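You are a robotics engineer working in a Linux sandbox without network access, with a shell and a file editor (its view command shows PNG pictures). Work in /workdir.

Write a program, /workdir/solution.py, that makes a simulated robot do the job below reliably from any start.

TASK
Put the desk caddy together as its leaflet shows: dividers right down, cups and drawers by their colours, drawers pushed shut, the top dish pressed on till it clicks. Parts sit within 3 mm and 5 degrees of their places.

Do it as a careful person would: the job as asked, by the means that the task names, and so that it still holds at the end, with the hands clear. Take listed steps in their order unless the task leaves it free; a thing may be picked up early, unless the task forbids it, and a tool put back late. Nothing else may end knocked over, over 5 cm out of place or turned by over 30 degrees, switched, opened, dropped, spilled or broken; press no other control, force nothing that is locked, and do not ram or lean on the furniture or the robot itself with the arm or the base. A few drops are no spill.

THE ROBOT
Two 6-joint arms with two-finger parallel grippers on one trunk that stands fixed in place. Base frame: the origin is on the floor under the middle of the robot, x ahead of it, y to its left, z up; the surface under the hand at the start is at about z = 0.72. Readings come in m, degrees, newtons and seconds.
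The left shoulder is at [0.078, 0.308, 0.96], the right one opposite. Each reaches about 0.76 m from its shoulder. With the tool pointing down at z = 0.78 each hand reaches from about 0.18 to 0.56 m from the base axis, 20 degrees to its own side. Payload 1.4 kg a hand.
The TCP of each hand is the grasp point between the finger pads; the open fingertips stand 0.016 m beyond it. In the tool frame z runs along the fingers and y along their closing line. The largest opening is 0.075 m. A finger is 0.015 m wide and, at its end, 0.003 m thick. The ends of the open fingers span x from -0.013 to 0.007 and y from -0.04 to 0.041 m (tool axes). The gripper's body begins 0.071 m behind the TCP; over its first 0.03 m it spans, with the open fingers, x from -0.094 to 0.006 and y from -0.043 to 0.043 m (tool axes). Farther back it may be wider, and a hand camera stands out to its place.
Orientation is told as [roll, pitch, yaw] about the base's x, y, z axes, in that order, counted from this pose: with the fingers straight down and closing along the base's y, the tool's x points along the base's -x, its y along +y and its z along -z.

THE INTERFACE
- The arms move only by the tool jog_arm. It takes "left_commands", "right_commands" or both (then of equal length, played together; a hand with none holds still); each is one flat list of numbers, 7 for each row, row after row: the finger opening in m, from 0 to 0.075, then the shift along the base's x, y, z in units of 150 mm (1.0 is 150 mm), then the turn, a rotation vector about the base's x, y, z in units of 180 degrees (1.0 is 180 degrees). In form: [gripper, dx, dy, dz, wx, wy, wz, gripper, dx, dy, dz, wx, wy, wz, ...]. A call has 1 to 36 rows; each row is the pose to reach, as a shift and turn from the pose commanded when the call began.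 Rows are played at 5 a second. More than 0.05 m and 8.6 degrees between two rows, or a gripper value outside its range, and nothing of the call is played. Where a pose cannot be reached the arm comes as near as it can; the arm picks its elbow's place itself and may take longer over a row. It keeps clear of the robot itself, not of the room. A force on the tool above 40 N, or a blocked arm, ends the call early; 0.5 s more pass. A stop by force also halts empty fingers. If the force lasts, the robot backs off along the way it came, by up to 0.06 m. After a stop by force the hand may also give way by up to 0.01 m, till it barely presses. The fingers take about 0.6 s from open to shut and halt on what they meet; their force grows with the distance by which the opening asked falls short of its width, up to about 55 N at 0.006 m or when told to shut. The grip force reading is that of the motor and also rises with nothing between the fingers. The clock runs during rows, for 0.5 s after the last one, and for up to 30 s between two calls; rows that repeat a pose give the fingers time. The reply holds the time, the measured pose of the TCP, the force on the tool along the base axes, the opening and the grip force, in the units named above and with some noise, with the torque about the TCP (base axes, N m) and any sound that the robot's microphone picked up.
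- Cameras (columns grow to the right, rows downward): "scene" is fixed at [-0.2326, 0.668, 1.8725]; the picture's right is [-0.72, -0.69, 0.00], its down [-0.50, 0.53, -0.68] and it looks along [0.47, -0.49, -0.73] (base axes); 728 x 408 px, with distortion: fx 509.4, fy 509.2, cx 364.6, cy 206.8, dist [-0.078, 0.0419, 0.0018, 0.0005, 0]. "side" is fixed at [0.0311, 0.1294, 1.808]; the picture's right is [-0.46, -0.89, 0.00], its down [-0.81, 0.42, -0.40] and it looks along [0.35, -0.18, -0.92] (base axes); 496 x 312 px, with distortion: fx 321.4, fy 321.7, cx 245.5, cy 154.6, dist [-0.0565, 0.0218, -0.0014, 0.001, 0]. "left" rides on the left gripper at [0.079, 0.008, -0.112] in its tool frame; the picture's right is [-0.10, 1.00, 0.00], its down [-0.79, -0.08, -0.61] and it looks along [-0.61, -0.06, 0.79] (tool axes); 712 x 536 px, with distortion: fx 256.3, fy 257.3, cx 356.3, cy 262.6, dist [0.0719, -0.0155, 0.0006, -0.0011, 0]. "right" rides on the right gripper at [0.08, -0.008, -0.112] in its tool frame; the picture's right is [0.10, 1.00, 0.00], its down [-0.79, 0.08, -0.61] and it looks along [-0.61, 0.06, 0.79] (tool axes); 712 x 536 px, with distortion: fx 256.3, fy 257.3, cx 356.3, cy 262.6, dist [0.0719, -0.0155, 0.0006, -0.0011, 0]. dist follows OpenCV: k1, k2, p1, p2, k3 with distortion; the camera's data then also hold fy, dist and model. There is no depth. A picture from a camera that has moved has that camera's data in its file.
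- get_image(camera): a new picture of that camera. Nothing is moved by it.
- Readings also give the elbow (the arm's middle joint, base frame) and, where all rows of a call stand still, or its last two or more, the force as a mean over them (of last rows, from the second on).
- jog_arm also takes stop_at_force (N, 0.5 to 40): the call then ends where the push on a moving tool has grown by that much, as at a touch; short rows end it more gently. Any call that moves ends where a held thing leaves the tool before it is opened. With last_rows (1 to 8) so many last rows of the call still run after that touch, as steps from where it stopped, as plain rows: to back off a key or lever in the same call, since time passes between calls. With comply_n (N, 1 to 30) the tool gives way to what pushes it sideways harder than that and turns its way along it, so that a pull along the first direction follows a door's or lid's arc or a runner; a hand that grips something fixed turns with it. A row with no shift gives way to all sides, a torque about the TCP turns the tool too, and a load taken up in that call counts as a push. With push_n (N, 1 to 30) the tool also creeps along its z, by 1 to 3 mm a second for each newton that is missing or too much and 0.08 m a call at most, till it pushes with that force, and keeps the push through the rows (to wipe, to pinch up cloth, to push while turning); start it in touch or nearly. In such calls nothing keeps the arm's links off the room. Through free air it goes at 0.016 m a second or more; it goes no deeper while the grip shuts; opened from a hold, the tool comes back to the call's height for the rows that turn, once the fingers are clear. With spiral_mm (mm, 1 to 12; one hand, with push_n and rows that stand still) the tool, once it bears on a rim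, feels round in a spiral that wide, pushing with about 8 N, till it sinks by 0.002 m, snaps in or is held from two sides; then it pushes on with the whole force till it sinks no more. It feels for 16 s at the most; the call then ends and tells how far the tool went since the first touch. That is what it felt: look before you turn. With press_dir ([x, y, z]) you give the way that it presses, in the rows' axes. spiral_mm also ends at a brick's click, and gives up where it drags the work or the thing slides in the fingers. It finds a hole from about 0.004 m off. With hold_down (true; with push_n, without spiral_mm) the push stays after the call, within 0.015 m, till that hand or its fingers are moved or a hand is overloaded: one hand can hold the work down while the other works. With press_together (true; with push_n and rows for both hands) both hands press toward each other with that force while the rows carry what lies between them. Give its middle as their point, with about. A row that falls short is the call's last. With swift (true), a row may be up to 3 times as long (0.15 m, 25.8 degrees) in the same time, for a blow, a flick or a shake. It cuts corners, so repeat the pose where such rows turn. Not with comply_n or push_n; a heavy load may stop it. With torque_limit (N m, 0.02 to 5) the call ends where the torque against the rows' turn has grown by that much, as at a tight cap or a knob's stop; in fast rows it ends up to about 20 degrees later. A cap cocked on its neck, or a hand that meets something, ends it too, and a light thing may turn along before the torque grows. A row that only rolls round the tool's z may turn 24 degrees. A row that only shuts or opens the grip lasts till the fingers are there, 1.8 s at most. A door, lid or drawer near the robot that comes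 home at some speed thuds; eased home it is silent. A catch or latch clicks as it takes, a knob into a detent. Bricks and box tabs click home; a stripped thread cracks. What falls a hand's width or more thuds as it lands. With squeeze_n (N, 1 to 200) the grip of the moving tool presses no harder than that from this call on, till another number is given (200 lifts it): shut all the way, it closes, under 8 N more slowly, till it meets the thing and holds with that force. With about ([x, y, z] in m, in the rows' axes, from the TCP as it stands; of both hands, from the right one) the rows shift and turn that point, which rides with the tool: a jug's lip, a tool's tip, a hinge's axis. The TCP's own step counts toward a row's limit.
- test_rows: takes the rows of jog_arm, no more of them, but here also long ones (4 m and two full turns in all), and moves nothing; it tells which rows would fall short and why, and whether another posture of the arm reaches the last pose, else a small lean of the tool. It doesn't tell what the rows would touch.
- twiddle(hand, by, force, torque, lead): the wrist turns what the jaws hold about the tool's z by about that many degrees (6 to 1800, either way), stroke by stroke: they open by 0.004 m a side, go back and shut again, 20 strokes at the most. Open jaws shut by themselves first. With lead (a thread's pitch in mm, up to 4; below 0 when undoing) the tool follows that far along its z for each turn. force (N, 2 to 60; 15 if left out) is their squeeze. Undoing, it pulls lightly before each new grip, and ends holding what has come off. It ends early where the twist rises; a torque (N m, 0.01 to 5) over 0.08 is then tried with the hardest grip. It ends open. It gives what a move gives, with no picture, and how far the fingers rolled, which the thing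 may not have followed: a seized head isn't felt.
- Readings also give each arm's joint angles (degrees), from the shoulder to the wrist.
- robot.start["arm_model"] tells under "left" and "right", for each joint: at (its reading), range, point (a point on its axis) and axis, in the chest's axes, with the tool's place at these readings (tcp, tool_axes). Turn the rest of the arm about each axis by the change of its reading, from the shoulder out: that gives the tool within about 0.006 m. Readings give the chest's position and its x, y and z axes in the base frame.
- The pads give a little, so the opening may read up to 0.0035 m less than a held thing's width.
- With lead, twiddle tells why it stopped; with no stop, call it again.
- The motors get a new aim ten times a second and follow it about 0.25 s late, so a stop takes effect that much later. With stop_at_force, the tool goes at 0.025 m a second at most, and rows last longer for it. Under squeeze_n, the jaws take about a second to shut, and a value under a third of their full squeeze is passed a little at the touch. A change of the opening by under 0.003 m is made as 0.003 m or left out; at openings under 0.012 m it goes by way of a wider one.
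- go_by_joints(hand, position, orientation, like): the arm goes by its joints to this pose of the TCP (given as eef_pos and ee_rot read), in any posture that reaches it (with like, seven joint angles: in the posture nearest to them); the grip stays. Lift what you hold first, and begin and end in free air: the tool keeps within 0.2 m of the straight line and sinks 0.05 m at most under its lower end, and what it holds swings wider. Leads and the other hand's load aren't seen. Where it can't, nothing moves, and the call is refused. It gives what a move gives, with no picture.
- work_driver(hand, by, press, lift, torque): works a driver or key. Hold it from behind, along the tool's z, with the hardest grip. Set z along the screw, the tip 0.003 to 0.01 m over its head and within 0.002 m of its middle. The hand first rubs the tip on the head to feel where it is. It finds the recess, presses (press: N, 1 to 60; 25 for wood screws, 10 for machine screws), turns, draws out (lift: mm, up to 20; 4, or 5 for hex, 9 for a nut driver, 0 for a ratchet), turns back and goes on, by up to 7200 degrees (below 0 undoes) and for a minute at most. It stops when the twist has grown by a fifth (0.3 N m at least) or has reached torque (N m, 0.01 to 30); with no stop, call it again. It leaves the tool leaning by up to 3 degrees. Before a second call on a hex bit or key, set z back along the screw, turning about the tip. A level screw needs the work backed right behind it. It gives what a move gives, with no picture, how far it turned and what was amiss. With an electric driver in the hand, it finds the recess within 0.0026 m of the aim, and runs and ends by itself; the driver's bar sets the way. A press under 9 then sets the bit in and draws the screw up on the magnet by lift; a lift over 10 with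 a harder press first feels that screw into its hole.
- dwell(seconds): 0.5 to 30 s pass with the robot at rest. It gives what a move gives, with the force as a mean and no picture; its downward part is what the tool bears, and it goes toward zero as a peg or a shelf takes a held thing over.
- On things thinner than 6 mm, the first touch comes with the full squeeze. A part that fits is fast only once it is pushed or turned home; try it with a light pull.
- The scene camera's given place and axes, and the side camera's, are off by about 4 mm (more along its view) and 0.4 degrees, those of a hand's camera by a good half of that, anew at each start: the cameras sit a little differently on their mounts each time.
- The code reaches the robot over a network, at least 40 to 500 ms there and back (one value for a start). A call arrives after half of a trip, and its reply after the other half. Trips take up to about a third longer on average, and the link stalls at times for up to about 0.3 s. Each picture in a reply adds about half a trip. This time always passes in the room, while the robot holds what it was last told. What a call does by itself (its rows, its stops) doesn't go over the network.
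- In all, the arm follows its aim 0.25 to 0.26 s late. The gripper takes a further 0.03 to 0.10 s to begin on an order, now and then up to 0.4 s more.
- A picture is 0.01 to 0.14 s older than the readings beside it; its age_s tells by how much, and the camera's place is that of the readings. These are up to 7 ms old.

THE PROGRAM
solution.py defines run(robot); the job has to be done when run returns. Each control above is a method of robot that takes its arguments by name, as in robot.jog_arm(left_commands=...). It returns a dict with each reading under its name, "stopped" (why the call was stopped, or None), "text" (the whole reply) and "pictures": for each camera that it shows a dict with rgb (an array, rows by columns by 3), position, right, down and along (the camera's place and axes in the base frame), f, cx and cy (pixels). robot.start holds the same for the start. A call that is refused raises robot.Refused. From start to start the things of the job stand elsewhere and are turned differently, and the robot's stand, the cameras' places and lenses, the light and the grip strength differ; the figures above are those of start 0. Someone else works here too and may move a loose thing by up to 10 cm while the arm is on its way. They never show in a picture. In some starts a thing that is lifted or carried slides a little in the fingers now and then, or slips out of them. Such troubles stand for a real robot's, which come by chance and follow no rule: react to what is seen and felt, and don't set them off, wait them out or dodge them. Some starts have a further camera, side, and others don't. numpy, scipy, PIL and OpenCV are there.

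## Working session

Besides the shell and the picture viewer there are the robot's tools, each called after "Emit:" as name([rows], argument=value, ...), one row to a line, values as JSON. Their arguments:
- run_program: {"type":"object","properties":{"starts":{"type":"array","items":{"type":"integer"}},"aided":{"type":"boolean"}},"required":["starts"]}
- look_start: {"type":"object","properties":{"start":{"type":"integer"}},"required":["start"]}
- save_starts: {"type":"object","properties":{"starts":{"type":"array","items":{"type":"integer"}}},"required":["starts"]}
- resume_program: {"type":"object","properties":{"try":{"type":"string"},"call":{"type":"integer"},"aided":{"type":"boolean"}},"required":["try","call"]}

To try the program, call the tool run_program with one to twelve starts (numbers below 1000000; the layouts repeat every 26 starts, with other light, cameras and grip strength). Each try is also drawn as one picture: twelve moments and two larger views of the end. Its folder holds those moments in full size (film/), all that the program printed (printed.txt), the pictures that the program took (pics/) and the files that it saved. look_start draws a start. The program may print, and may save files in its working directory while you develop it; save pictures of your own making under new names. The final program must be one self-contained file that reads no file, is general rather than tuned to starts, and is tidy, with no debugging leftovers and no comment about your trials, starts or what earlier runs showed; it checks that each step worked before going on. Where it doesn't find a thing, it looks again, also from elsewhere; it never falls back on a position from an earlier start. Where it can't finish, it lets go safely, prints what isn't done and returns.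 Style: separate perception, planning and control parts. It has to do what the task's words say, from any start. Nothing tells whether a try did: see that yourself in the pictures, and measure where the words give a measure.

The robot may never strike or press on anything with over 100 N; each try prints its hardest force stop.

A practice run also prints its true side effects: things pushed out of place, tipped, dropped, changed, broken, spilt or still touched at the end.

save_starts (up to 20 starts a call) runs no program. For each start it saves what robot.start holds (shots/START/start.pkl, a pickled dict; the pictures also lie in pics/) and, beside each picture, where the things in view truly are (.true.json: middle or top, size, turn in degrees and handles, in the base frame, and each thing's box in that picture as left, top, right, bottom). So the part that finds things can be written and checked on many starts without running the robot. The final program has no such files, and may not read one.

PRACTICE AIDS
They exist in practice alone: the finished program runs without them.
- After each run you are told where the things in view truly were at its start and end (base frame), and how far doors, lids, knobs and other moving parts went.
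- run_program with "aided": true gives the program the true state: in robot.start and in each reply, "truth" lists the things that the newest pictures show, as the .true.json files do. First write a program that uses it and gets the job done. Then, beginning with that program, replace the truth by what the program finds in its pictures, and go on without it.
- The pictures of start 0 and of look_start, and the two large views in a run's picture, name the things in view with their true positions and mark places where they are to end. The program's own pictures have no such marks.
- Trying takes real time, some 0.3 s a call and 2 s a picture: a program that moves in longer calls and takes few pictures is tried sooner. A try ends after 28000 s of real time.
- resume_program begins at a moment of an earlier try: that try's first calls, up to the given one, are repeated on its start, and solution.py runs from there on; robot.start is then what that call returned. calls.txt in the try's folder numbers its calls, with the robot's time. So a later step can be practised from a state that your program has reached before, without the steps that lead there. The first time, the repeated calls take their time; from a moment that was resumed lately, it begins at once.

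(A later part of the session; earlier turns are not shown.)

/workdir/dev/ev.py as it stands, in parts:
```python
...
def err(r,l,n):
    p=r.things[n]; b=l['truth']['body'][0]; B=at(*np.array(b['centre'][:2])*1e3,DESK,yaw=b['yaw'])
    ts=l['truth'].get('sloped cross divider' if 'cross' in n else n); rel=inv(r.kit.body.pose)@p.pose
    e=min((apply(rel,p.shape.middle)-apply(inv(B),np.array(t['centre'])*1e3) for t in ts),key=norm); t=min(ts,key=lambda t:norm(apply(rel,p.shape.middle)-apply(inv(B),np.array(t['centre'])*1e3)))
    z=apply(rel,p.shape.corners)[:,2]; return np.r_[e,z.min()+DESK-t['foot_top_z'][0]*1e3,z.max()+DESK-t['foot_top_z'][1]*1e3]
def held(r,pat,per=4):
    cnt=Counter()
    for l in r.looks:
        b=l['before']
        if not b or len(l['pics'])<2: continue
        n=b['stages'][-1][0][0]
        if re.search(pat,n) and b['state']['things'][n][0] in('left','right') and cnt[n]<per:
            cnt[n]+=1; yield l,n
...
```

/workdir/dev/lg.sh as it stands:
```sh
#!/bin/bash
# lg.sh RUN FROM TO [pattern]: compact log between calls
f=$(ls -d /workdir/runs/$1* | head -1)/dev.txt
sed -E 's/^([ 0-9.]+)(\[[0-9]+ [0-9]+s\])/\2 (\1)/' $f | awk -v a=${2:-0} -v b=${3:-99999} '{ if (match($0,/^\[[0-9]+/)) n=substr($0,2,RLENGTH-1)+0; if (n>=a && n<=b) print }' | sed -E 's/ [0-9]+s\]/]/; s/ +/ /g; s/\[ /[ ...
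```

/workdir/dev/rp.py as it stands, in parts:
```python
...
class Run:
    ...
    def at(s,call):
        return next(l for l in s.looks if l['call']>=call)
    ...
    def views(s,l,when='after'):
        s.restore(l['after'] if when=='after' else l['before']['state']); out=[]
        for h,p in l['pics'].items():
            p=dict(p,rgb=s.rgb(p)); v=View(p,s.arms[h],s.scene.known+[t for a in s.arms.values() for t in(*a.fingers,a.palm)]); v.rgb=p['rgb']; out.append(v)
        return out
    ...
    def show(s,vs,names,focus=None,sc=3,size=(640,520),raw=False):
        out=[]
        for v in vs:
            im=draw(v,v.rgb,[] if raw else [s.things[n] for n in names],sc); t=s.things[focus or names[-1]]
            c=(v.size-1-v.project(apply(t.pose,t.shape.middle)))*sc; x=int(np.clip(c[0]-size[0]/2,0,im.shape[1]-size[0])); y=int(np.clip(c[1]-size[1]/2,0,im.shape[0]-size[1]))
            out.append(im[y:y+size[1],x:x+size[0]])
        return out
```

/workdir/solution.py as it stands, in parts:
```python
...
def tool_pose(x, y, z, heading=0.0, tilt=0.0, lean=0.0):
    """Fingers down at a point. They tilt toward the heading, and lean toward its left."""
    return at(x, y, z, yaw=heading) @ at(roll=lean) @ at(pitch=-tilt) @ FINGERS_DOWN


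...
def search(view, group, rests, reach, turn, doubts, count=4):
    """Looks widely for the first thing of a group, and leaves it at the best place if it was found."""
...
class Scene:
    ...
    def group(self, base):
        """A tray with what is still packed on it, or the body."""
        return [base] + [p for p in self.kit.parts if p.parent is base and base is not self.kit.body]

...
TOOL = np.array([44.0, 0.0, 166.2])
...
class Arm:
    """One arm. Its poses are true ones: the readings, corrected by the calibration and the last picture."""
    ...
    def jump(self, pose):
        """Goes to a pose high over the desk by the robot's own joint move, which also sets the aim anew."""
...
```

```bash
cd /workdir; cat > dev/exp2.py <<'E'

def run(robot):
    import re
    globals().update(dev_say=lambda *a: None, dev_reply=lambda *a: None)
    out=open('dev.txt','w')
    arms={s:Arm(robot,s) for s in('left','right')}
    for arm in arms.values(): arm.jump(tool_pose(380,310*arm.sign,900,tilt=20))
    a=arms['left']; first=True
    for tilt,z,head in [(22,745,0),(22,790,0),(30,745,0),(30,805,0),(45,745,0),(45,805,0),(30,850,0),(14,820,0),(30,790,-10),(30,790,10),(35,915,-48)]:
        res=[]
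        for y in(-60,-20,20,60,100,150,220,300):
            xs=np.arange(420,278,-4); rows=[]
            for x in xs:
                P=tool_pose(x,y,z,head,tilt); turn=Rotation.from_matrix(P[:3,:3]@a.aim[:3,:3].T).as_rotvec()
                rows+=[.06,*((P-a.aim)[:3,3]/150),*(turn/np.pi)]
            r=robot.test_rows(left_commands=[float(v) for v in rows]); t=r['text']
            if first and 'meet' in t: print(t[:600],file=out); first=False
            m=re.search(r'rows? (\d+)',t) if 'meet' in t else None
            if m:
                x=xs[int(m.group(1))-1]; P=tool_pose(x,y,z,head,tilt); res.append(f'{y}:{x}/c{(P@a.mount)[0,3]:.0f}/w{(P[:3,3]-P[:3,:3]@TOOL)[0]:.0f}')
            else: res.append(f'{y}:-' if 'row' not in t[:0] else t[:40])
        print(tilt,z,head,*res,file=out,flush=True)
E
cat src/[1-4]_*.py dev/exp2.py > solution.py; python3 -c "compile(open('solution.py').read(),'s','exec')"
```

```text
(no output)
```

Emit:
run_program(starts=[32], aided=true)

```text
start 32: the program ran to its end; ended at 23 s after 90 calls; force stops 0; side effects: none; picture: runs/024_start32/film.png
truly, at the start (base frame, m): caddy body middle [0.463, -0.095, 0.77], turned -124.0 degrees; low long divider middle [0.564, -0.363, 0.751], turned -87.0 degrees; tall long divider middle [0.614, -0.361, 0.759], turned -87.0 degrees; sloped cross divider middle [0.47, -0.333, 0.762], turned -87.0 degrees; sloped cross divider middle [0.474, -0.403, 0.762], turned -87.0 degrees; blue pen cup middle [0.36, -0.329, 0.773], turned -87.0 degrees; pink clip cup middle [0.365, -0.418, 0.761], turned -87.0 degrees; red caddy drawer middle [0.406, 0.218, 0.737], turned -85.0 degrees; yellow caddy drawer middle [0.413, 0.132, 0.737], turned -85.0 degrees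; green caddy drawer middle [0.561, 0.231, 0.737], turned -85.0 degrees; caddy top dish middle [0.571, 0.146, 0.735], turned -85.0 degrees; caddy dividers tray middle [0.484, -0.367, 0.729], turned -87.0 degrees; caddy drawers tray middle [0.486, 0.182, 0.725], turned -85.0 degrees; packet of large gloves middle [0.611, 0.392, 0.723], its own corners [[0.498, 0.299, 0.721], [0.613, 0.305, 0.72], [0.613, 0.48, 0.72], [0.499, 0.484, 0.726]], 75% lying open; loose stack of plastic gloves middle [0.584, -0.598, 0.723], its own corners [[0.527, -0.531, 0.722], [0.524, -0.664, 0.723], [0.664, -0.654, 0.723], [0.644, -0.523, 0.722]], 100% lying open
truly, at the end (base frame, m): caddy body middle [0.463, -0.095, 0.77], turned -124.0 degrees; low long divider middle [0.564, -0.363, 0.751], turned -87.0 degrees; tall long divider middle [0.614, -0.361, 0.759], turned -87.0 degrees; sloped cross divider middle [0.47, -0.333, 0.762], turned -87.0 degrees; sloped cross divider middle [0.474, -0.403, 0.762], turned -87.0 degrees; blue pen cup middle [0.36, -0.329, 0.773], turned -87.0 degrees; pink clip cup middle [0.365, -0.418, 0.761], turned -87.0 degrees; red caddy drawer middle [0.406, 0.218, 0.737], turned -85.0 degrees; yellow caddy drawer middle [0.413, 0.132, 0.737], turned -85.0 degrees; green caddy drawer middle [0.561, 0.231, 0.737], turned -85.0 degrees; caddy top dish middle [0.571, 0.146, 0.735], turned -85.0 degrees; caddy dividers tray middle [0.484, -0.367, 0.729], turned -87.0 degrees; caddy drawers tray middle [0.486, 0.182, 0.725], turned -85.0 degrees; packet of large gloves middle [0.611, 0.392, 0.723], its own corners [[0.498, 0.299, 0.721], [0.613, 0.305, 0.72], [0.613, 0.48, 0.72], [0.499, 0.484, 0.726]], 75% lying open; loose stack of plastic gloves middle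 [0.584, -0.598, 0.723], its own corners [[0.527, -0.531, 0.722], [0.524, -0.664, 0.723], [0.664, -0.654, 0.723], [0.644, -0.523, 0.722]], 100% lying open; desk caddy leaflet middle [0.793, -0.3, 0.853], turned -85.0 degrees
```

```bash
cd /workdir; cat runs/024_start32/dev.txt
```

```text
left hand would fall short: row 31, 32, 33, 34, 35, 36 (row 31: the arm would meet the robot's body; short by 0.005 m and 0.0 degrees; no clear posture reaches the last pose from here; it does with the tool turned by [-20.0, 21.0, -8.0] degrees about the base axes)
22 745 0 -60:300/c184/w279 -20:300/c184/w279 20:300/c184/w279 60:300/c184/w279 100:300/c184/w279 150:300/c184/w279 220:300/c184/w279 300:300/c184/w279
22 790 0 -60:288/c172/w267 -20:288/c172/w267 20:288/c172/w267 60:288/c172/w267 100:288/c172/w267 150:288/c172/w267 220:288/c172/w267 300:288/c172/w267
30 745 0 -60:308/c183/w263 -20:308/c183/w263 20:308/c183/w263 60:308/c183/w263 100:308/c183/w263 150:308/c183/w263 220:308/c183/w263 300:308/c183/w263
30 805 0 -60:304/c179/w259 -20:304/c179/w259 20:304/c179/w259 60:304/c179/w259 100:304/c179/w259 150:304/c179/w259 220:304/c179/w259 300:304/c179/w259
45 745 0 -60:292/c157/w206 -20:292/c157/w206 20:292/c157/w206 60:292/c157/w206 100:292/c157/w206 150:292/c157/w206 220:292/c157/w206 300:-
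45 805 0 -60:320/c185/w234 -20:320/c185/w234 20:320/c185/w234 60:316/c181/w230 100:320/c185/w234 150:316/c181/w230 220:320/c185/w234 300:320/c185/w234
30 850 0 -60:- -20:- 20:- 60:- 100:- 150:- 220:- 300:-
14 820 0 -60:- -20:- 20:- 60:- 100:- 150:- 220:- 300:-
30 790 -10 -60:308/c186/w264 -20:308/c186/w264 20:308/c186/w264 60:308/c186/w264 100:308/c186/w264 150:308/c186/w264 220:308/c186/w264 300:308/c186/w264
30 790 10 -60:308/c184/w264 -20:308/c184/w264 20:308/c184/w264 60:308/c184/w264 100:308/c184/w264 150:308/c184/w264 220:308/c184/w264 300:308/c184/w264
35 915 -48 -60:- -20:- 20:- 60:- 100:- 150:- 220:- 300:-
```

```bash
cd /workdir; for s in 36 33; do W=170 dev/lg.sh 023_start$s 0 999 | grep -A17 -m1 'grasp tall' | grep -v way; done; cat > dev/t38.py <<'E'
exec(open('/workdir/dev/rp.py').read())
import sys
for rn in sys.argv[1:]:
    r=Run(rn); last=None; s=''
    for l in r.looks:
        t=l['truth'].get('dividers tray')
        if t and (last is None or norm(np.array(t[0]['centre'])-last)>.0025):
            last=np.array(t[0]['centre']); s+=f" {l['call']}:{last[0]*1e3:.0f},{last[1]*1e3:.0f}"
    print(rn,s)
E
python3 dev/t38.py $(ls runs | grep 023_); grep -h -E 'grasp (tall|low)|gripped 2' runs/023*/dev.txt | grep -A1 -E 'grasp (tall|low)' | grep -v '^--' | paste - - | sed -E 's/\[[0-9]+ [0-9]+s\]//g; s/ +/ /g' | cut -c1-110
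```

```text
[94] grasp tall long divider lean 16 tilt 25.0 ease 11.0
[97] look divider=0.52/242 tall lo=0.82/111
[99] look divider=0.51/241 tall lo=0.83/113
[101] look divider=0.48/237 tall lo=0.69/133
[103] look divider=0.50/187 tall lo=0.69/150
[105] gripped 5.1 [-4.7 4.4 -1.6 0 0 0]
[105] SETBACK the fingers missed the tall long divider
[112] look body=0.68/84
[114] discover body True [512.3 -30.2 720 0 0 -89]
[116] look divider=0.51/121
[117] look divider=0.63/108 tall lo=0.54/121 moved [0.5 -5.3 0 0 0 -0.4]
[117] body [512.3 -30.2 720 0 0 -89] 0.2 [509 -35.2 720 0 0 -90] 0.0
[118] grasp tall long divider lean 12 tilt 25.0 ease 13.4
[121] look divider=0.53/219 tall lo=0.60/113
[123] look divider=0.50/218 tall lo=0.64/119
[125] look divider=0.47/231 tall lo=0.65/125
[127] look divider=0.46/180 tall lo=0.45/144
[128] gripped 4.3 [-3.3 -2.6 -2.9 0 0 0]
[83] grasp tall long divider lean 18 tilt 32.0 ease 17.7
[86] look divider=0.53/234 tall lo=0.83/100
[89] look divider=0.53/238 tall lo=0.77/117
[91] look divider=0.56/211 tall lo=0.72/124
[93] look divider=0.44/129 tall lo=0.74/138
[94] gripped 6.1 [-4.4 -3.9 -3.6 0 0 0]
[94] SETBACK the fingers missed the tall long divider
[101] look body=0.67/117
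[103] discover body True [505 13.2 720 0 0 -93.1]
[105] look divider=0.53/121
[106] look divider=0.62/112 tall lo=0.53/123 moved [-0.2 -6 0 0 0 -0.3]
[106] body [505 13.2 720 0 0 -93.1] 0.8 [509 -6.8 720 0 0 -90] 0.2
[107] grasp tall long divider lean 14 tilt 32.0 ease 18.0
[110] look divider=0.53/226 tall lo=0.67/109
[112] look divider=0.51/218 tall lo=0.68/117
[116] look divider=0.53/197 tall lo=0.67/122
[118] look divider=0.52/171 tall lo=0.54/134 moved [2.2 1.2 0.3 1.1 -0.3 -0.2]
[121] gripped 4.8 [-3.2 -1.6 -4.4 0 0 0]
023_start26  5:462,-313
023_start27  5:495,-303 92:484,-305
023_start28  5:478,-318 118:465,-320
023_start29  5:484,-286
023_start30  5:486,-295
023_start31  5:504,-301 109:500,-301 180:500,-298
023_start32  5:484,-367 109:472,-367 174:472,-364
023_start33  5:520,-254 101:510,-255 125:497,-257 195:494,-249
023_start34  5:501,-312 116:494,-311 182:493,-306
023_start35  5:464,-324 108:460,-323 174:460,-318
023_start36  5:511,-290 76:508,-290 112:493,-291 132:478,-294 166:477,-290
023_start37  5:499,-324 117:495,-324
 grasp low long divider lean 0 tilt 18.0 ease 24.6	 gripped 2.1 [ 0.3 -0.4 0.1 0. 0. -0. ]
 grasp tall long divider lean 4 tilt 32.0 ease 12.6	 gripped 2.1 [ 1.3 -1.1 1.5 0. 0. -0. ]
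 grasp low long divider lean 2 tilt 18.0 ease 14.8	 gripped 2.2 [ 0.1 0.8 3.1 -0. -0. -0. ]
 grasp tall long divider lean 12 tilt 25.0 ease 11.3	 gripped 2.0 [-0.5 -1.1 -0.5 0. 0. -0. ]
 grasp low long divider lean 2 tilt 18.0 ease 13.7	 gripped 2.0 [-0.2 0. 0.7 -0. 0. -0. ]
 grasp tall long divider lean 12 tilt 25.0 ease 10.4	 gripped 2.0 [ 0.4 -1.9 1.8 -0. 0. -0. ]
 grasp low long divider lean 0 tilt 18.0 ease 30.7	 gripped 2.1 [-0.1 0.2 0.2 -0. 0. -0. ]
 grasp tall long divider lean 4 tilt 32.0 ease 3.4	 gripped 2.1 [ 4.1 1.7 6.4 -0. -0. 0. ]
 grasp low long divider lean 0 tilt 18.0 ease 21.6	 gripped 2.2 [ 0.1 1.6 0.9 -0. 0. 0. ]
 grasp tall long divider lean 8 tilt 32.0 ease 7.8	 gripped 2.6 [-2. -1.3 -0.7 0. -0. 0. ]
 grasp low long divider lean 0 tilt 18.0 ease 12.5	 gripped 2.1 [-0.6 0.7 -1.1 -0. -0. 0. ]
 grasp tall long divider lean 12 tilt 25.0 ease 16.2	 gripped 2.1 [ 1.7 -1.9 0.1 0. 0. -0. ]
 grasp low long divider lean 4 tilt 18.0 ease 14.6	 gripped 2.1 [ 1.7 0. 3.8 -0. 0. -0. ]
 grasp tall long divider lean 14 tilt 18.0 ease 17.4	 gripped 2.1 [-0.5 -2.5 -0.1 0. -0. -0. ]
 grasp low long divider lean 4 tilt 18.0 ease 12.7	 gripped 2.1 [ 0.3 -0.8 0.5 -0. 0. 0. ]
 grasp tall long divider lean 18 tilt 32.0 ease 17.7	 grasp tall long divider lean 14 tilt 32.0 ease 18.0
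 gripped 2.1 [ 1.7 -0.5 0.1 0. 0. -0. ]	 grasp low long divider lean 2 tilt 18.0 ease 15.7
 gripped 2.2 [0.7 0.5 1. 0. 0. 0. ]	 grasp tall long divider lean 12 tilt 25.0 ease 9.4
 gripped 2.2 [ 1. -2.1 0. 0. 0. 0. ]	 grasp low long divider lean 0 tilt 18.0 ease 27.6
 gripped 2.2 [ 1.6 -1.3 1.4 0. 0. -0. ]	 grasp tall long divider lean 6 tilt 32.0 ease 20.3
 gripped 2.1 [-0.6 -1.2 -0.8 0. -0. -0. ]	 grasp low long divider lean 8 tilt 18.0 ease 18.7
 gripped 2.7 [-0.9 -0.6 0.7 0. 0. 0. ]	 grasp tall long divider lean 16 tilt 25.0 ease 11.0
 grasp tall long divider lean 12 tilt 25.0 ease 13.4	 gripped 2.2 [ 0.3 -1. 1. 0. 0. 0. ]
 grasp low long divider lean 0 tilt 18.0 ease 13.8	 gripped 2.1 [ 2.4 -0.6 -0.1 0. 0. 0. ]
 grasp tall long divider lean 10 tilt 32.0 ease 17.3	 gripped 2.1 [ 0.8 -2. -0.1 0. -0. -0. ]
```

```bash
cd /workdir; W=175 dev/lg.sh 023_start30 0 999 | sed -n '/grasp red/,/SEATED. yellow/p' | grep -E 'look body|pushed|SEAT|bottom|SETB' | sed -E 's/look body=//; s/ yaw.*//' | head -48; grep -h -E 'SEATED.*(drawer|dish)' runs/023*/dev.txt | sed -E 's/\[[0-9]+ [0-9]+s\] SEATED.//; s/ +/ /g; s/ yaw.*//' | sort | awk '{printf "%s%s", $0, (NR%2? " | ":"\n")}'
```

```text
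[286] 0.65/501 red dra=0.62/220 moved [-0.5 1 0.8 0.1 -0.3 -0.2] body [1.5 -2.3 0.1] | [-7.7 -141.9 44.4 -0.8 0.2 0.4] true [-8.9 -142 44.2]
[289] 0.65/496 red dra=0.62/215 body [-0.9 0.2 0.1] | [0.7 -134.5 4.7 -0.2 0.9 -0.2] true [0.5 -134.5 4.2]
[293] ( 1.3 0.9) 0.66/481 red dra=0.64/219 | [-2.1 -122.9 2 -0.6 0.4 0.3] true [-2.9 -122.3 1.2]
[296] 0.68/498 red dra=0.63/186 | [-0.6 -108.5 0.5 0.1 0.1 -0.2] true [-1.2 -108.4 0.2]
[299] 0.68/500 red dra=0.58/156 | [0.8 -96.3 0.5 0.2 -0.1 0.1] true [0.5 -95.5 0.2]
[302] 0.69/492 red dra=0.58/143 | [-0.3 -83.1 0.3 0.3 -0.3 -0.2] true [-0.9 -84.4 0.2]
[305] 0.70/482 red dra=0.57/135 | [-0.1 -73.7 0.9 -0.1 0.1 0.2] true [-0.3 -73.4 0.2]
[308] 0.69/480 red dra=0.54/130 | [-0.6 -64.7 0.9 0.1 0.1 0.2] true [-0.9 -64.3 0.2]
[308] bottom [-0.6 -64.7 0.9 0.1 0.1 0.2]
[314] 0.66/638 red dra=0.69/166 moved [-0.2 -0.9 -0.7 0.9 -0.2 0.3] | [0.1 -65.4 0.6 1.1 -0.1 0.5] true [0.1 -64.4 0.2]
[318] pushed 24 [1.8 0.1 -0.6 0.1 0.1 0.1]
[321] 0.70/542 red dra=0.63/68 moved [-0.4 2.4 -0.1 -0.5 -0.1 -0.9] body [0.9 -0.8 0.1] | [-0.4 -39 0.5 0.6 -0.2 -0.4] true [-0.5 -39.3 0.2]
[323] pushed 24 [1.5 0 -0.7 -0.1 0.1 0.2]
[326] 0.70/565 red dra=0.67/55 | [0 -15.5 0.5 0.5 0 -0.1] true [0.7 -15.4 0.2]
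[328] pushed 17.7 [0 -0.5 -0.5 0.1 -0.2 -0.1]
[332] 0.65/746 red dra=0.66/74 moved [0 -2.2 0.5 -1.1 -0.2 0.5] body [-1.1 0.8 -0.1] | [-0.1 -2.1 1 -0.6 -0.1 0.4] true [0.4 -1.3 0.2]
[332] SEATED? red drawer 2.3 0.7 true [0.4 -1.3 0.2]
[332] SETBACK the red drawer is not right home
[339] 0.61/336
[344] 0.63/723 red dra=0.61/69 body [0.4 -1.1 0.2] | [-0.4 -2.5 1.1 -0.9 -0.3 0.5] true [0.4 -1.3 0.2]
[347] 0.64/723 red dra=0.56/68 | [-0.5 -2.8 1.2 -0.9 -0.4 0.7] true [0.4 -1.3 0.2]
[351] pushed 4.6 [1.4 0.4 0.2 0.2 0 -0.1]
[355] 0.64/735 red dra=0.62/69 moved [0 -2.1 0.1 0.2 0.1 0.1] | [-0.5 -2.3 1.3 -0.7 -0.3 0.7] true [0.5 -0.3 0.2]
[355] SEATED? red drawer 2.7 1.0 true [0.5 -0.3 0.2]
[355] SETBACK the red drawer is not right home
[362] 0.58/320
[367] 0.62/699 red dra=0.68/75 | [-0.5 -1.8 1.4 -0.7 0 0.6] true [0.5 -0.3 0.2]
[370] 0.63/706 red dra=0.71/76 | [-0.5 -1.9 1.5 -0.8 0 0.5] true [0.5 -0.3 0.2]
[374] pushed 3.7 [1.9 0.3 -0.1 0 0.1 -0.3]
[378] 0.64/732 red dra=0.71/74 moved [0.1 -1.5 -0.1 0.2 0.1 -0] | [-0.5 -1.7 1.4 -0.5 0.1 0.5] true [0.5 0.7 0.2]
[378] SEATED? red drawer 2.3 0.7 true [0.5 0.7 0.2]
[394] 0.66/480 yellow =0.59/220 moved [-0.3 1.5 0.1 0.4 -0.2 -0.6] body [3 -0.8 -0.2] | [-7.8 -145 14.2 -0.6 0.2 -0.1] true [-9 -144 13.2]
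[397] 0.64/506 yellow =0.59/218 body [-1 0.9 -0] | [0.2 -136.8 3.7 -0.5 1 -0.4] true [-0.6 -135.5 1.2]
[401] ( 1.5 0.6) 0.64/540 yellow =0.57/220 | [-1 -123.5 2 -0.6 0.4 0.4] true [-1.8 -120.4 0.2]
[404] 0.65/529 yellow =0.56/219 body [-0.5 1.7 -0.8] | [0.8 -118.7 -4.2 -1.7 0.7 0.3] true [-0.4 -116.9 -6.8]
[407] 0.65/518 yellow =0.60/217 body [1.1 -0.6 -0.1] | [-4.3 -132.6 -7.1 -2.1 1.9 0.4] true [-4.8 -129.8 -9.8]
[415] ( 7.3 2.1 3.9 1.1 1.3 1.0) 0.64/535 yellow =0.57/220 | [0.7 -123.3 2.1 -0.2 -0.4 -0.3] true [-0.5 -120.9 0.2]
[418] 0.64/529 yellow =0.56/219 body [-0.3 1.3 -0.6] | [-0.9 -118.6 -3.5 -1.9 0.7 0.2] true [-1.2 -116.4 -5.8]
[421] 0.64/516 yellow =0.59/218 body [1 -0.6 -0.1] | [-5.7 -132.7 -7.1 -2.4 1.3 0.2] true [-5.4 -130.4 -9.8]
[427] ( 7.3 2.1 1.0 0.9) 0.64/527 yellow =0.57/220 body [-0.8 0.6 0] | [-0.1 -124.5 1.8 -0.6 0.2 -0.4] true [-0.3 -122.4 -0.8]
[430] 0.66/555 yellow =0.54/170 | [0.5 -107.3 0.3 0.5 -0.5 -0] true [0 -106.4 -0.8]
[433] 0.67/571 yellow =0.54/158 | [0.6 -95 0.6 0.1 0.1 0] true [0.2 -94.4 0.2]
[436] 0.66/580 yellow =0.53/147 | [0.5 -84.3 0.7 0.3 0.1 -0.1] true [0.4 -84.5 0.2]
[439] 0.66/576 yellow =0.52/137 | [0.5 -72.6 0.8 0.3 0.1 0] true [0.6 -72.5 0.2]
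[442] 0.66/570 yellow =0.52/132 | [0.3 -65.4 1 0.5 0.3 0.1] true [0.7 -64.5 0.2]
[442] bottom [0.3 -65.4 1 0.5 0.3 0.1]
[448] 0.66/639 yellow =0.64/167 | [0.4 -66.1 0.8 1.2 -0.3 -0.1] true [-0.3 -65.4 0.2]
[451] pushed 24 [1.8 0.7 0.2 -0.1 0.2 -0.1]
 green drawer 1.0 0.4 true [0.2 1.1 0.2] |  green drawer 1.1 0.4 true [ 0.4 -1.3 0.2]
 green drawer 1.1 0.6 true [ 0. -1. 0.2] |  green drawer 1.2 0.5 true [-0.1 0.6 0.2]
 green drawer 1.3 0.5 true [ 0.2 -0.1 0.2] |  green drawer 1.3 0.6 true [ 0.2 -0.1 0.2]
 green drawer 1.4 1.0 true [ 0.1 -0.6 0.2] |  green drawer 1.5 0.4 true [ 0.2 -0.8 0.2]
 green drawer 1.5 0.8 true [0.9 0.6 0.2] |  green drawer 1.6 0.4 true [-0.1 -2.2 0.2]
 red drawer 1.0 0.4 true [-0.1 -0.4 0.2] |  red drawer 1.0 0.5 true [-0.8 0.7 0.2]
 red drawer 1.3 0.6 true [0.2 0.9 0.2] |  red drawer 1.7 0.1 true [ 0.2 -0.8 0.2]
 red drawer 1.7 0.6 true [ 0.4 -1.3 0.2] |  red drawer 1.9 0.5 true [ 0. -2. 0.2]
 red drawer 2.0 0.8 true [-0.2 -1.4 0.2] |  red drawer 2.1 0.6 true [-0.1 0.6 0.2]
 red drawer 2.1 0.7 true [-0.5 -2.9 0.2] |  red drawer 2.1 1.1 true [ 0. -0.2 0.2]
 red drawer 2.2 0.6 true [-0.1 -2.2 0.2] |  red drawer 2.3 0.7 true [ 0.4 -1.3 0.2]
 red drawer 2.3 0.7 true [0.5 0.7 0.2] |  red drawer 2.7 0.6 true [-0.1 0.6 0.2]
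 red drawer 2.7 1.0 true [ 0.5 -0.3 0.2] |  top dish 0.5 0.7 true [-0. 0.6 0. ]
 top dish 0.5 0.9 true [-0. 0.6 0. ] |  top dish 0.8 0.8 true [-0.1 0.9 0. ]
 top dish 1.0 1.1 true [ 0.8 -0.2 0. ] |  top dish 1.4 1.5 true [-0.4 -0.5 0. ]
 top dish 1.5 2.3 true [-0.3 -0.7 0. ] |  top dish 1.5 2.6 true [ 0. -1. 0.]
 top dish 2.4 0.3 true [-0. -0.6 0. ] |  top dish 2.4 1.1 true [-0.4 -0.5 0. ]
 top dish 2.5 0.4 true [-0. -0.6 0. ] |  top dish 2.6 0.5 true [-0. -0.6 0. ]
 top dish 2.8 3.2 true [-0. -0.4 0. ] |  yellow drawer 1.1 0.4 true [0.3 0.2 0.2]
 yellow drawer 1.2 0.4 true [-0.1 -0.4 0.2] |  yellow drawer 1.2 0.4 true [0.2 0.9 0.2]
 yellow drawer 1.3 0.4 true [ 0.1 -1.6 0.2] |  yellow drawer 1.4 0.3 true [0.3 0.2 0.2]
 yellow drawer 1.5 0.5 true [ 0.4 -2.3 0.2] |  yellow drawer 1.6 0.6 true [-0.9 -0.6 0.2]
 yellow drawer 1.7 0.4 true [ 0. -1. 0.2] |  yellow drawer 1.7 0.7 true [-0.1 -1.2 0.2]
 yellow drawer 1.8 0.4 true [0.9 0.6 0.2] | 
```

```bash
cd /workdir; cat > dev/t39.py <<'E'
exec(open('/workdir/dev/rp.py').read())
import sys,re
for rn in sys.argv[1:]:
    L=open(glob.glob(f'/workdir/runs/{rn}*')[0]+'/dev.txt').read().split('\n'); out={}
    rows=[]
    for i,l in enumerate(L):
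        m=re.search(r'look body=\S+ (red|yellow|green).*\| \[(.*?)\] true \[(.*?)\]',l)
        if m and 'way' in L[i+1]: rows.append((m.group(1),np.array(m.group(2).split(),float),np.array(m.group(3).split(),float),float(re.search(r'\[\s*\S+\s+(\S+)',L[i+1].split('way')[1]).group(1))))
    for a,b in zip(rows,rows[1:]):
        if abs(a[3]+119)<1.5 and abs(b[3]+107)<1.5: out.setdefault(a[0],[]).append(('+' if b[2][1]>-113 else 'X')+f"({a[2][0]:.0f},{a[2][2]:.0f}|{a[1][2]:.0f})")
    print(rn[4:],*[k[0]+':'+''.join(v) for k,v in out.items()])
E
python3 dev/t39.py $(ls runs | grep 023_)
cat > dev/t40.py <<'E'
exec(open('/workdir/dev/rp.py').read())
r=Run('023_start30'); l=r.at(355); vs=r.views(l); p=r.things['red drawer']; p.local=r.kit.seats[p.name]@at(y=.5)
a=r.show(vs,['body','red drawer'],sc=5,size=(700,520))
r=Run('023_start29'); l=r.at(472); vs=r.views(l); 
b=r.show(vs,['body','top dish'],sc=3,size=(700,520))
cv2.imwrite('/workdir/view/a.png',np.vstack([np.hstack(a),np.hstack(b)]))
E
python3 dev/t40.py
```

```text
start26 r:+(-1,0|2) y:+(1,2|3) g:+(-1,0|2)
start27 r:+(-1,0|2) y:+(-0,-1|2) g:+(-0,1|1)
start28 r:+(-2,1|2) y:+(-4,0|2) g:+(-1,1|2)
start29 r:+(-1,1|2) y:+(-2,0|2) g:+(-2,0|2)
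start30 r:+(-3,1|2) y:X(-2,0|2)X(-0,0|2)+(-0,-1|2) g:+(-0,0|1)
start31 r:+(-2,0|2) y:X(-2,0|2)+(0,1|3) g:+(0,0|2)
start32 r:+(2,3|5)
start33 r:X(-2,-1|1)X(-0,-1|1)+(-1,1|3) y:X(-1,-1|1)+(-0,-1|1) g:X(-1,0|1)X(-2,0|1)+(-1,1|2)
start34 r:+(-2,0|2) y:X(-1,-1|1)+(1,1|3) g:+(-0,0|2)
start35 r:X(-0,-1|0)+(3,0|1) y:X(-2,-1|1)X(-0,0|2)X(-1,-1|1)+(1,0|1) g:X(-1,-2|-0)X(0,-1|1)X(0,0|1)X(0,0|0)+(2,-1|-0)
start36
start37 r:+(-1,0|2) y:+(1,2|2) g:+(-0,0|2)
```

View /workdir/view/a.png

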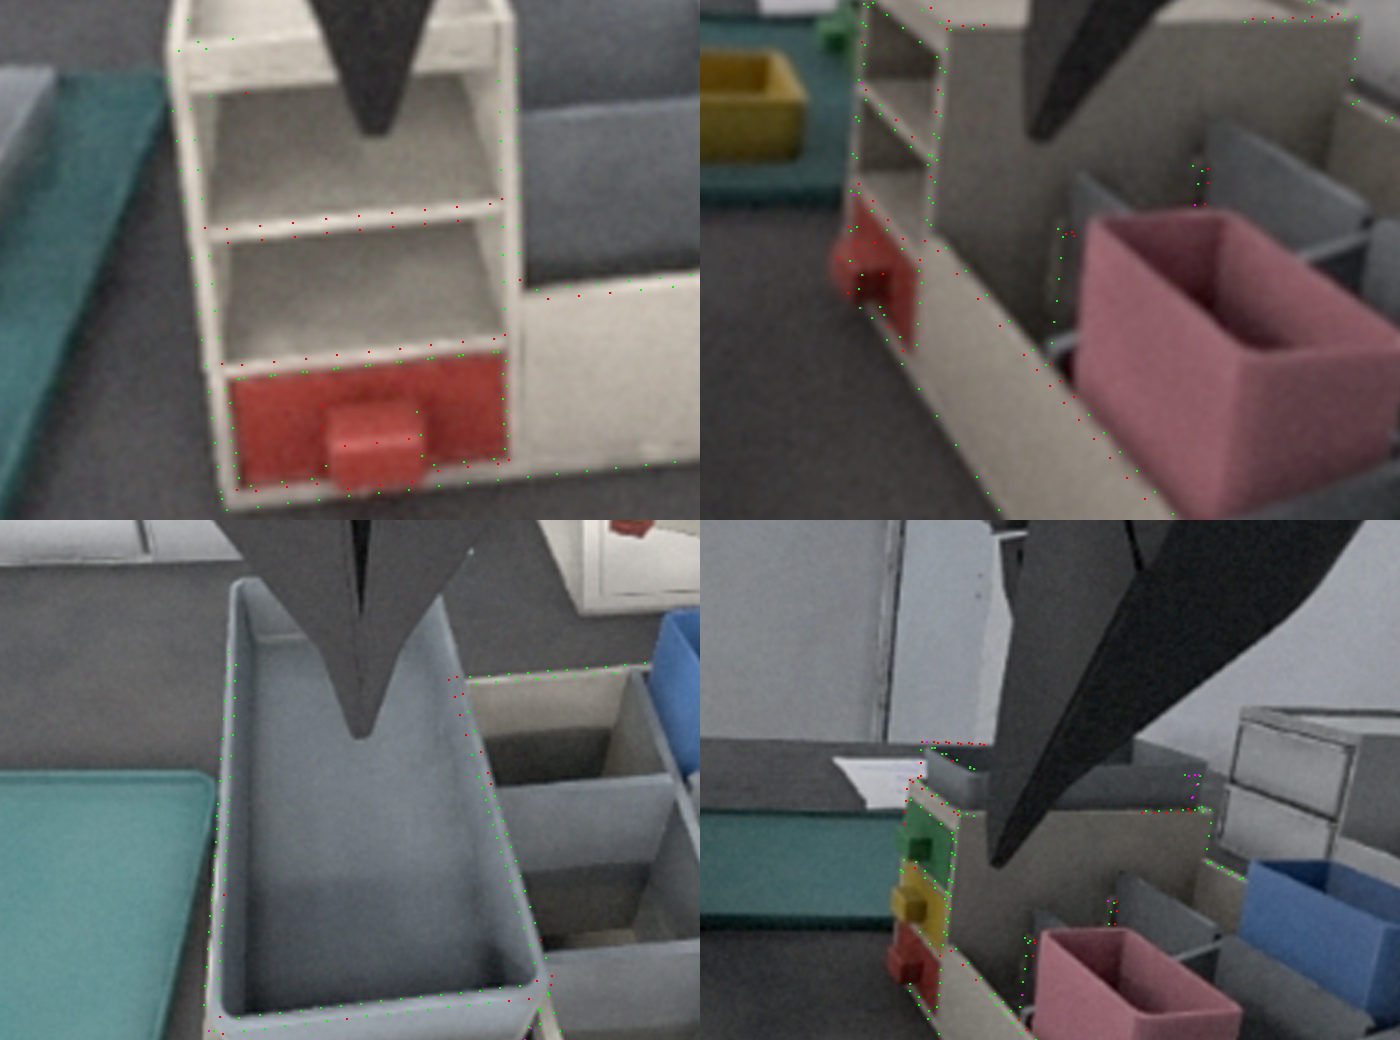

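```bash
cd /workdir; for s in 26 27 28 29 30 31 33 34 35 37; do echo -n "$s "; W=200 dev/lg.sh 023_start$s 0 999 | sed -n '/grasp top/,$p' | grep -E 'look body.*top dis|bottom' | head -4 | sed -E 's/.*top dis=//; s/ moved[^|]*//; s/ body[^|]*//; s/\[[0-9]+\] //; s/ yaw -?[0-9]+//' | tail -3 | paste -sd' '; done
cat > dev/t40.py <<'E'
exec(open('/workdir/dev/ev.py').read().split("if __name__")[0])
rows=[]
for rn in('023_start29','023_start31'):
    r=Run(rn); l,n=list(held(r,'dish'))[1]; vs=r.views(l); print(err(r,l,n)); rows.append(np.hstack(r.show(vs,['body','top dish'],sc=3,size=(700,520))))
cv2.imwrite('/workdir/view/a.png',np.vstack(rows))
E
python3 dev/t40.py
```

```text
26 0.51/200| [0.7 -2.4 12.8 -1.3 0 -0.3] true [1 -1.4 13] tilt 1 bottom [0.3 -2.2 -0.1 0 -0.1 -0.2] 0.57/158| [0.4 -0.3 0.9 -0.5 -0.5 -0.6] true [0 0.6 1]
27 0.52/211| [1.3 -3.6 9.1 -1.9 0.1 -0.3] true [2 -3.1 10] tilt 1 bottom [0 -0.7 -1.2 -0.2 -0.3 -0.1] 0.58/163| [0.9 0.2 0 -0.4 -0.8 -0.1] true [-0.2 -0.3 1]
28 0.48/205 | [0.2 -1.2 13.8 -0.5 0 -0.2] true [0 -1.1 14] bottom [0.1 -0.6 0.9 -0.2 0 -0] 0.51/184| [1.1 -0.8 0.2 -1.8 -1.7 -0.5] true [-0.1 0.9 1]
29 0.57/206| [0 -2.9 6.3 -1.1 -0.1 -0.5] true [0.5 -2.2 7] bottom [0.6 0.6 0.5 0.4 -0.1 0.1] 0.59/187| [-0.6 -1.3 1.1 -2.3 0.1 0.3] true [-0.2 1.9 3] tilt 3
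30 0.49/190 | [1.7 -0.9 14.5 -0.2 0 -0.3] true [2 -0.5 14] bottom [0.6 -1.9 -0.3 -0.3 -0.1 -0.1] 0.65/169 | [-0.2 -0.4 1.3 -0.5 -0.5 -0] true [0 -0.4 1]
31 0.54/204 | [1.6 -2.3 13.6 -0.2 0.1 -0.1] true [2 -2.5 14] tilt 1 bottom [0.1 -1 -1.2 0 -0.2 0.1] 0.67/173 | [-0.3 -0.6 1.3 -0.1 -0.1 0.1] true [0 -0.6 0]
33 0.47/185| [-0.9 -0.7 13.8 -1.2 -0.1 0.2] true [-0.4 1.1 13] tilt 1 bottom [-0.6 -0.4 0.8 -0.2 0 -0.1] 0.55/195| [0.1 -1.2 1.7 -1.2 -0.6 -0.3] true [-0.4 -0.5 1]
34 0.54/217 | [-1 -2.3 10.3 -0.6 0.2 -0.2] true [-1 -2 10] bottom [0.4 -0.9 -0.2 0.1 -0.2 -0.2] 0.61/203| [0.3 -1.1 1 -1.4 -1.5 -0.5] true [0 -1 1]
35 0.53/195| [0.4 -3.1 10.8 -2 -0.5 -0] true [1 -1.4 11] tilt 1 bottom [0.7 -0.7 0.2 0.4 -0.3 -0.1] 0.57/159| [0.8 -0.6 -0.6 -2.3 -0.8 -0.3] true [0 0.6 1]
37 0.54/198 | [1.2 -1 12.1 -0.3 -0.4 -0] true [1.7 -0.8 12] bottom [-0.2 -0.3 1.1 0.2 0 -0.1] 0.60/171| [1.2 -0.7 -1.4 -2.6 -1.6 -0.6] true [-0.2 0.3 1]
[-0.51 -0.52 -0.71 -1.74  0.36]
[-0.38  0.25 -0.42  0.3  -0.13]
```

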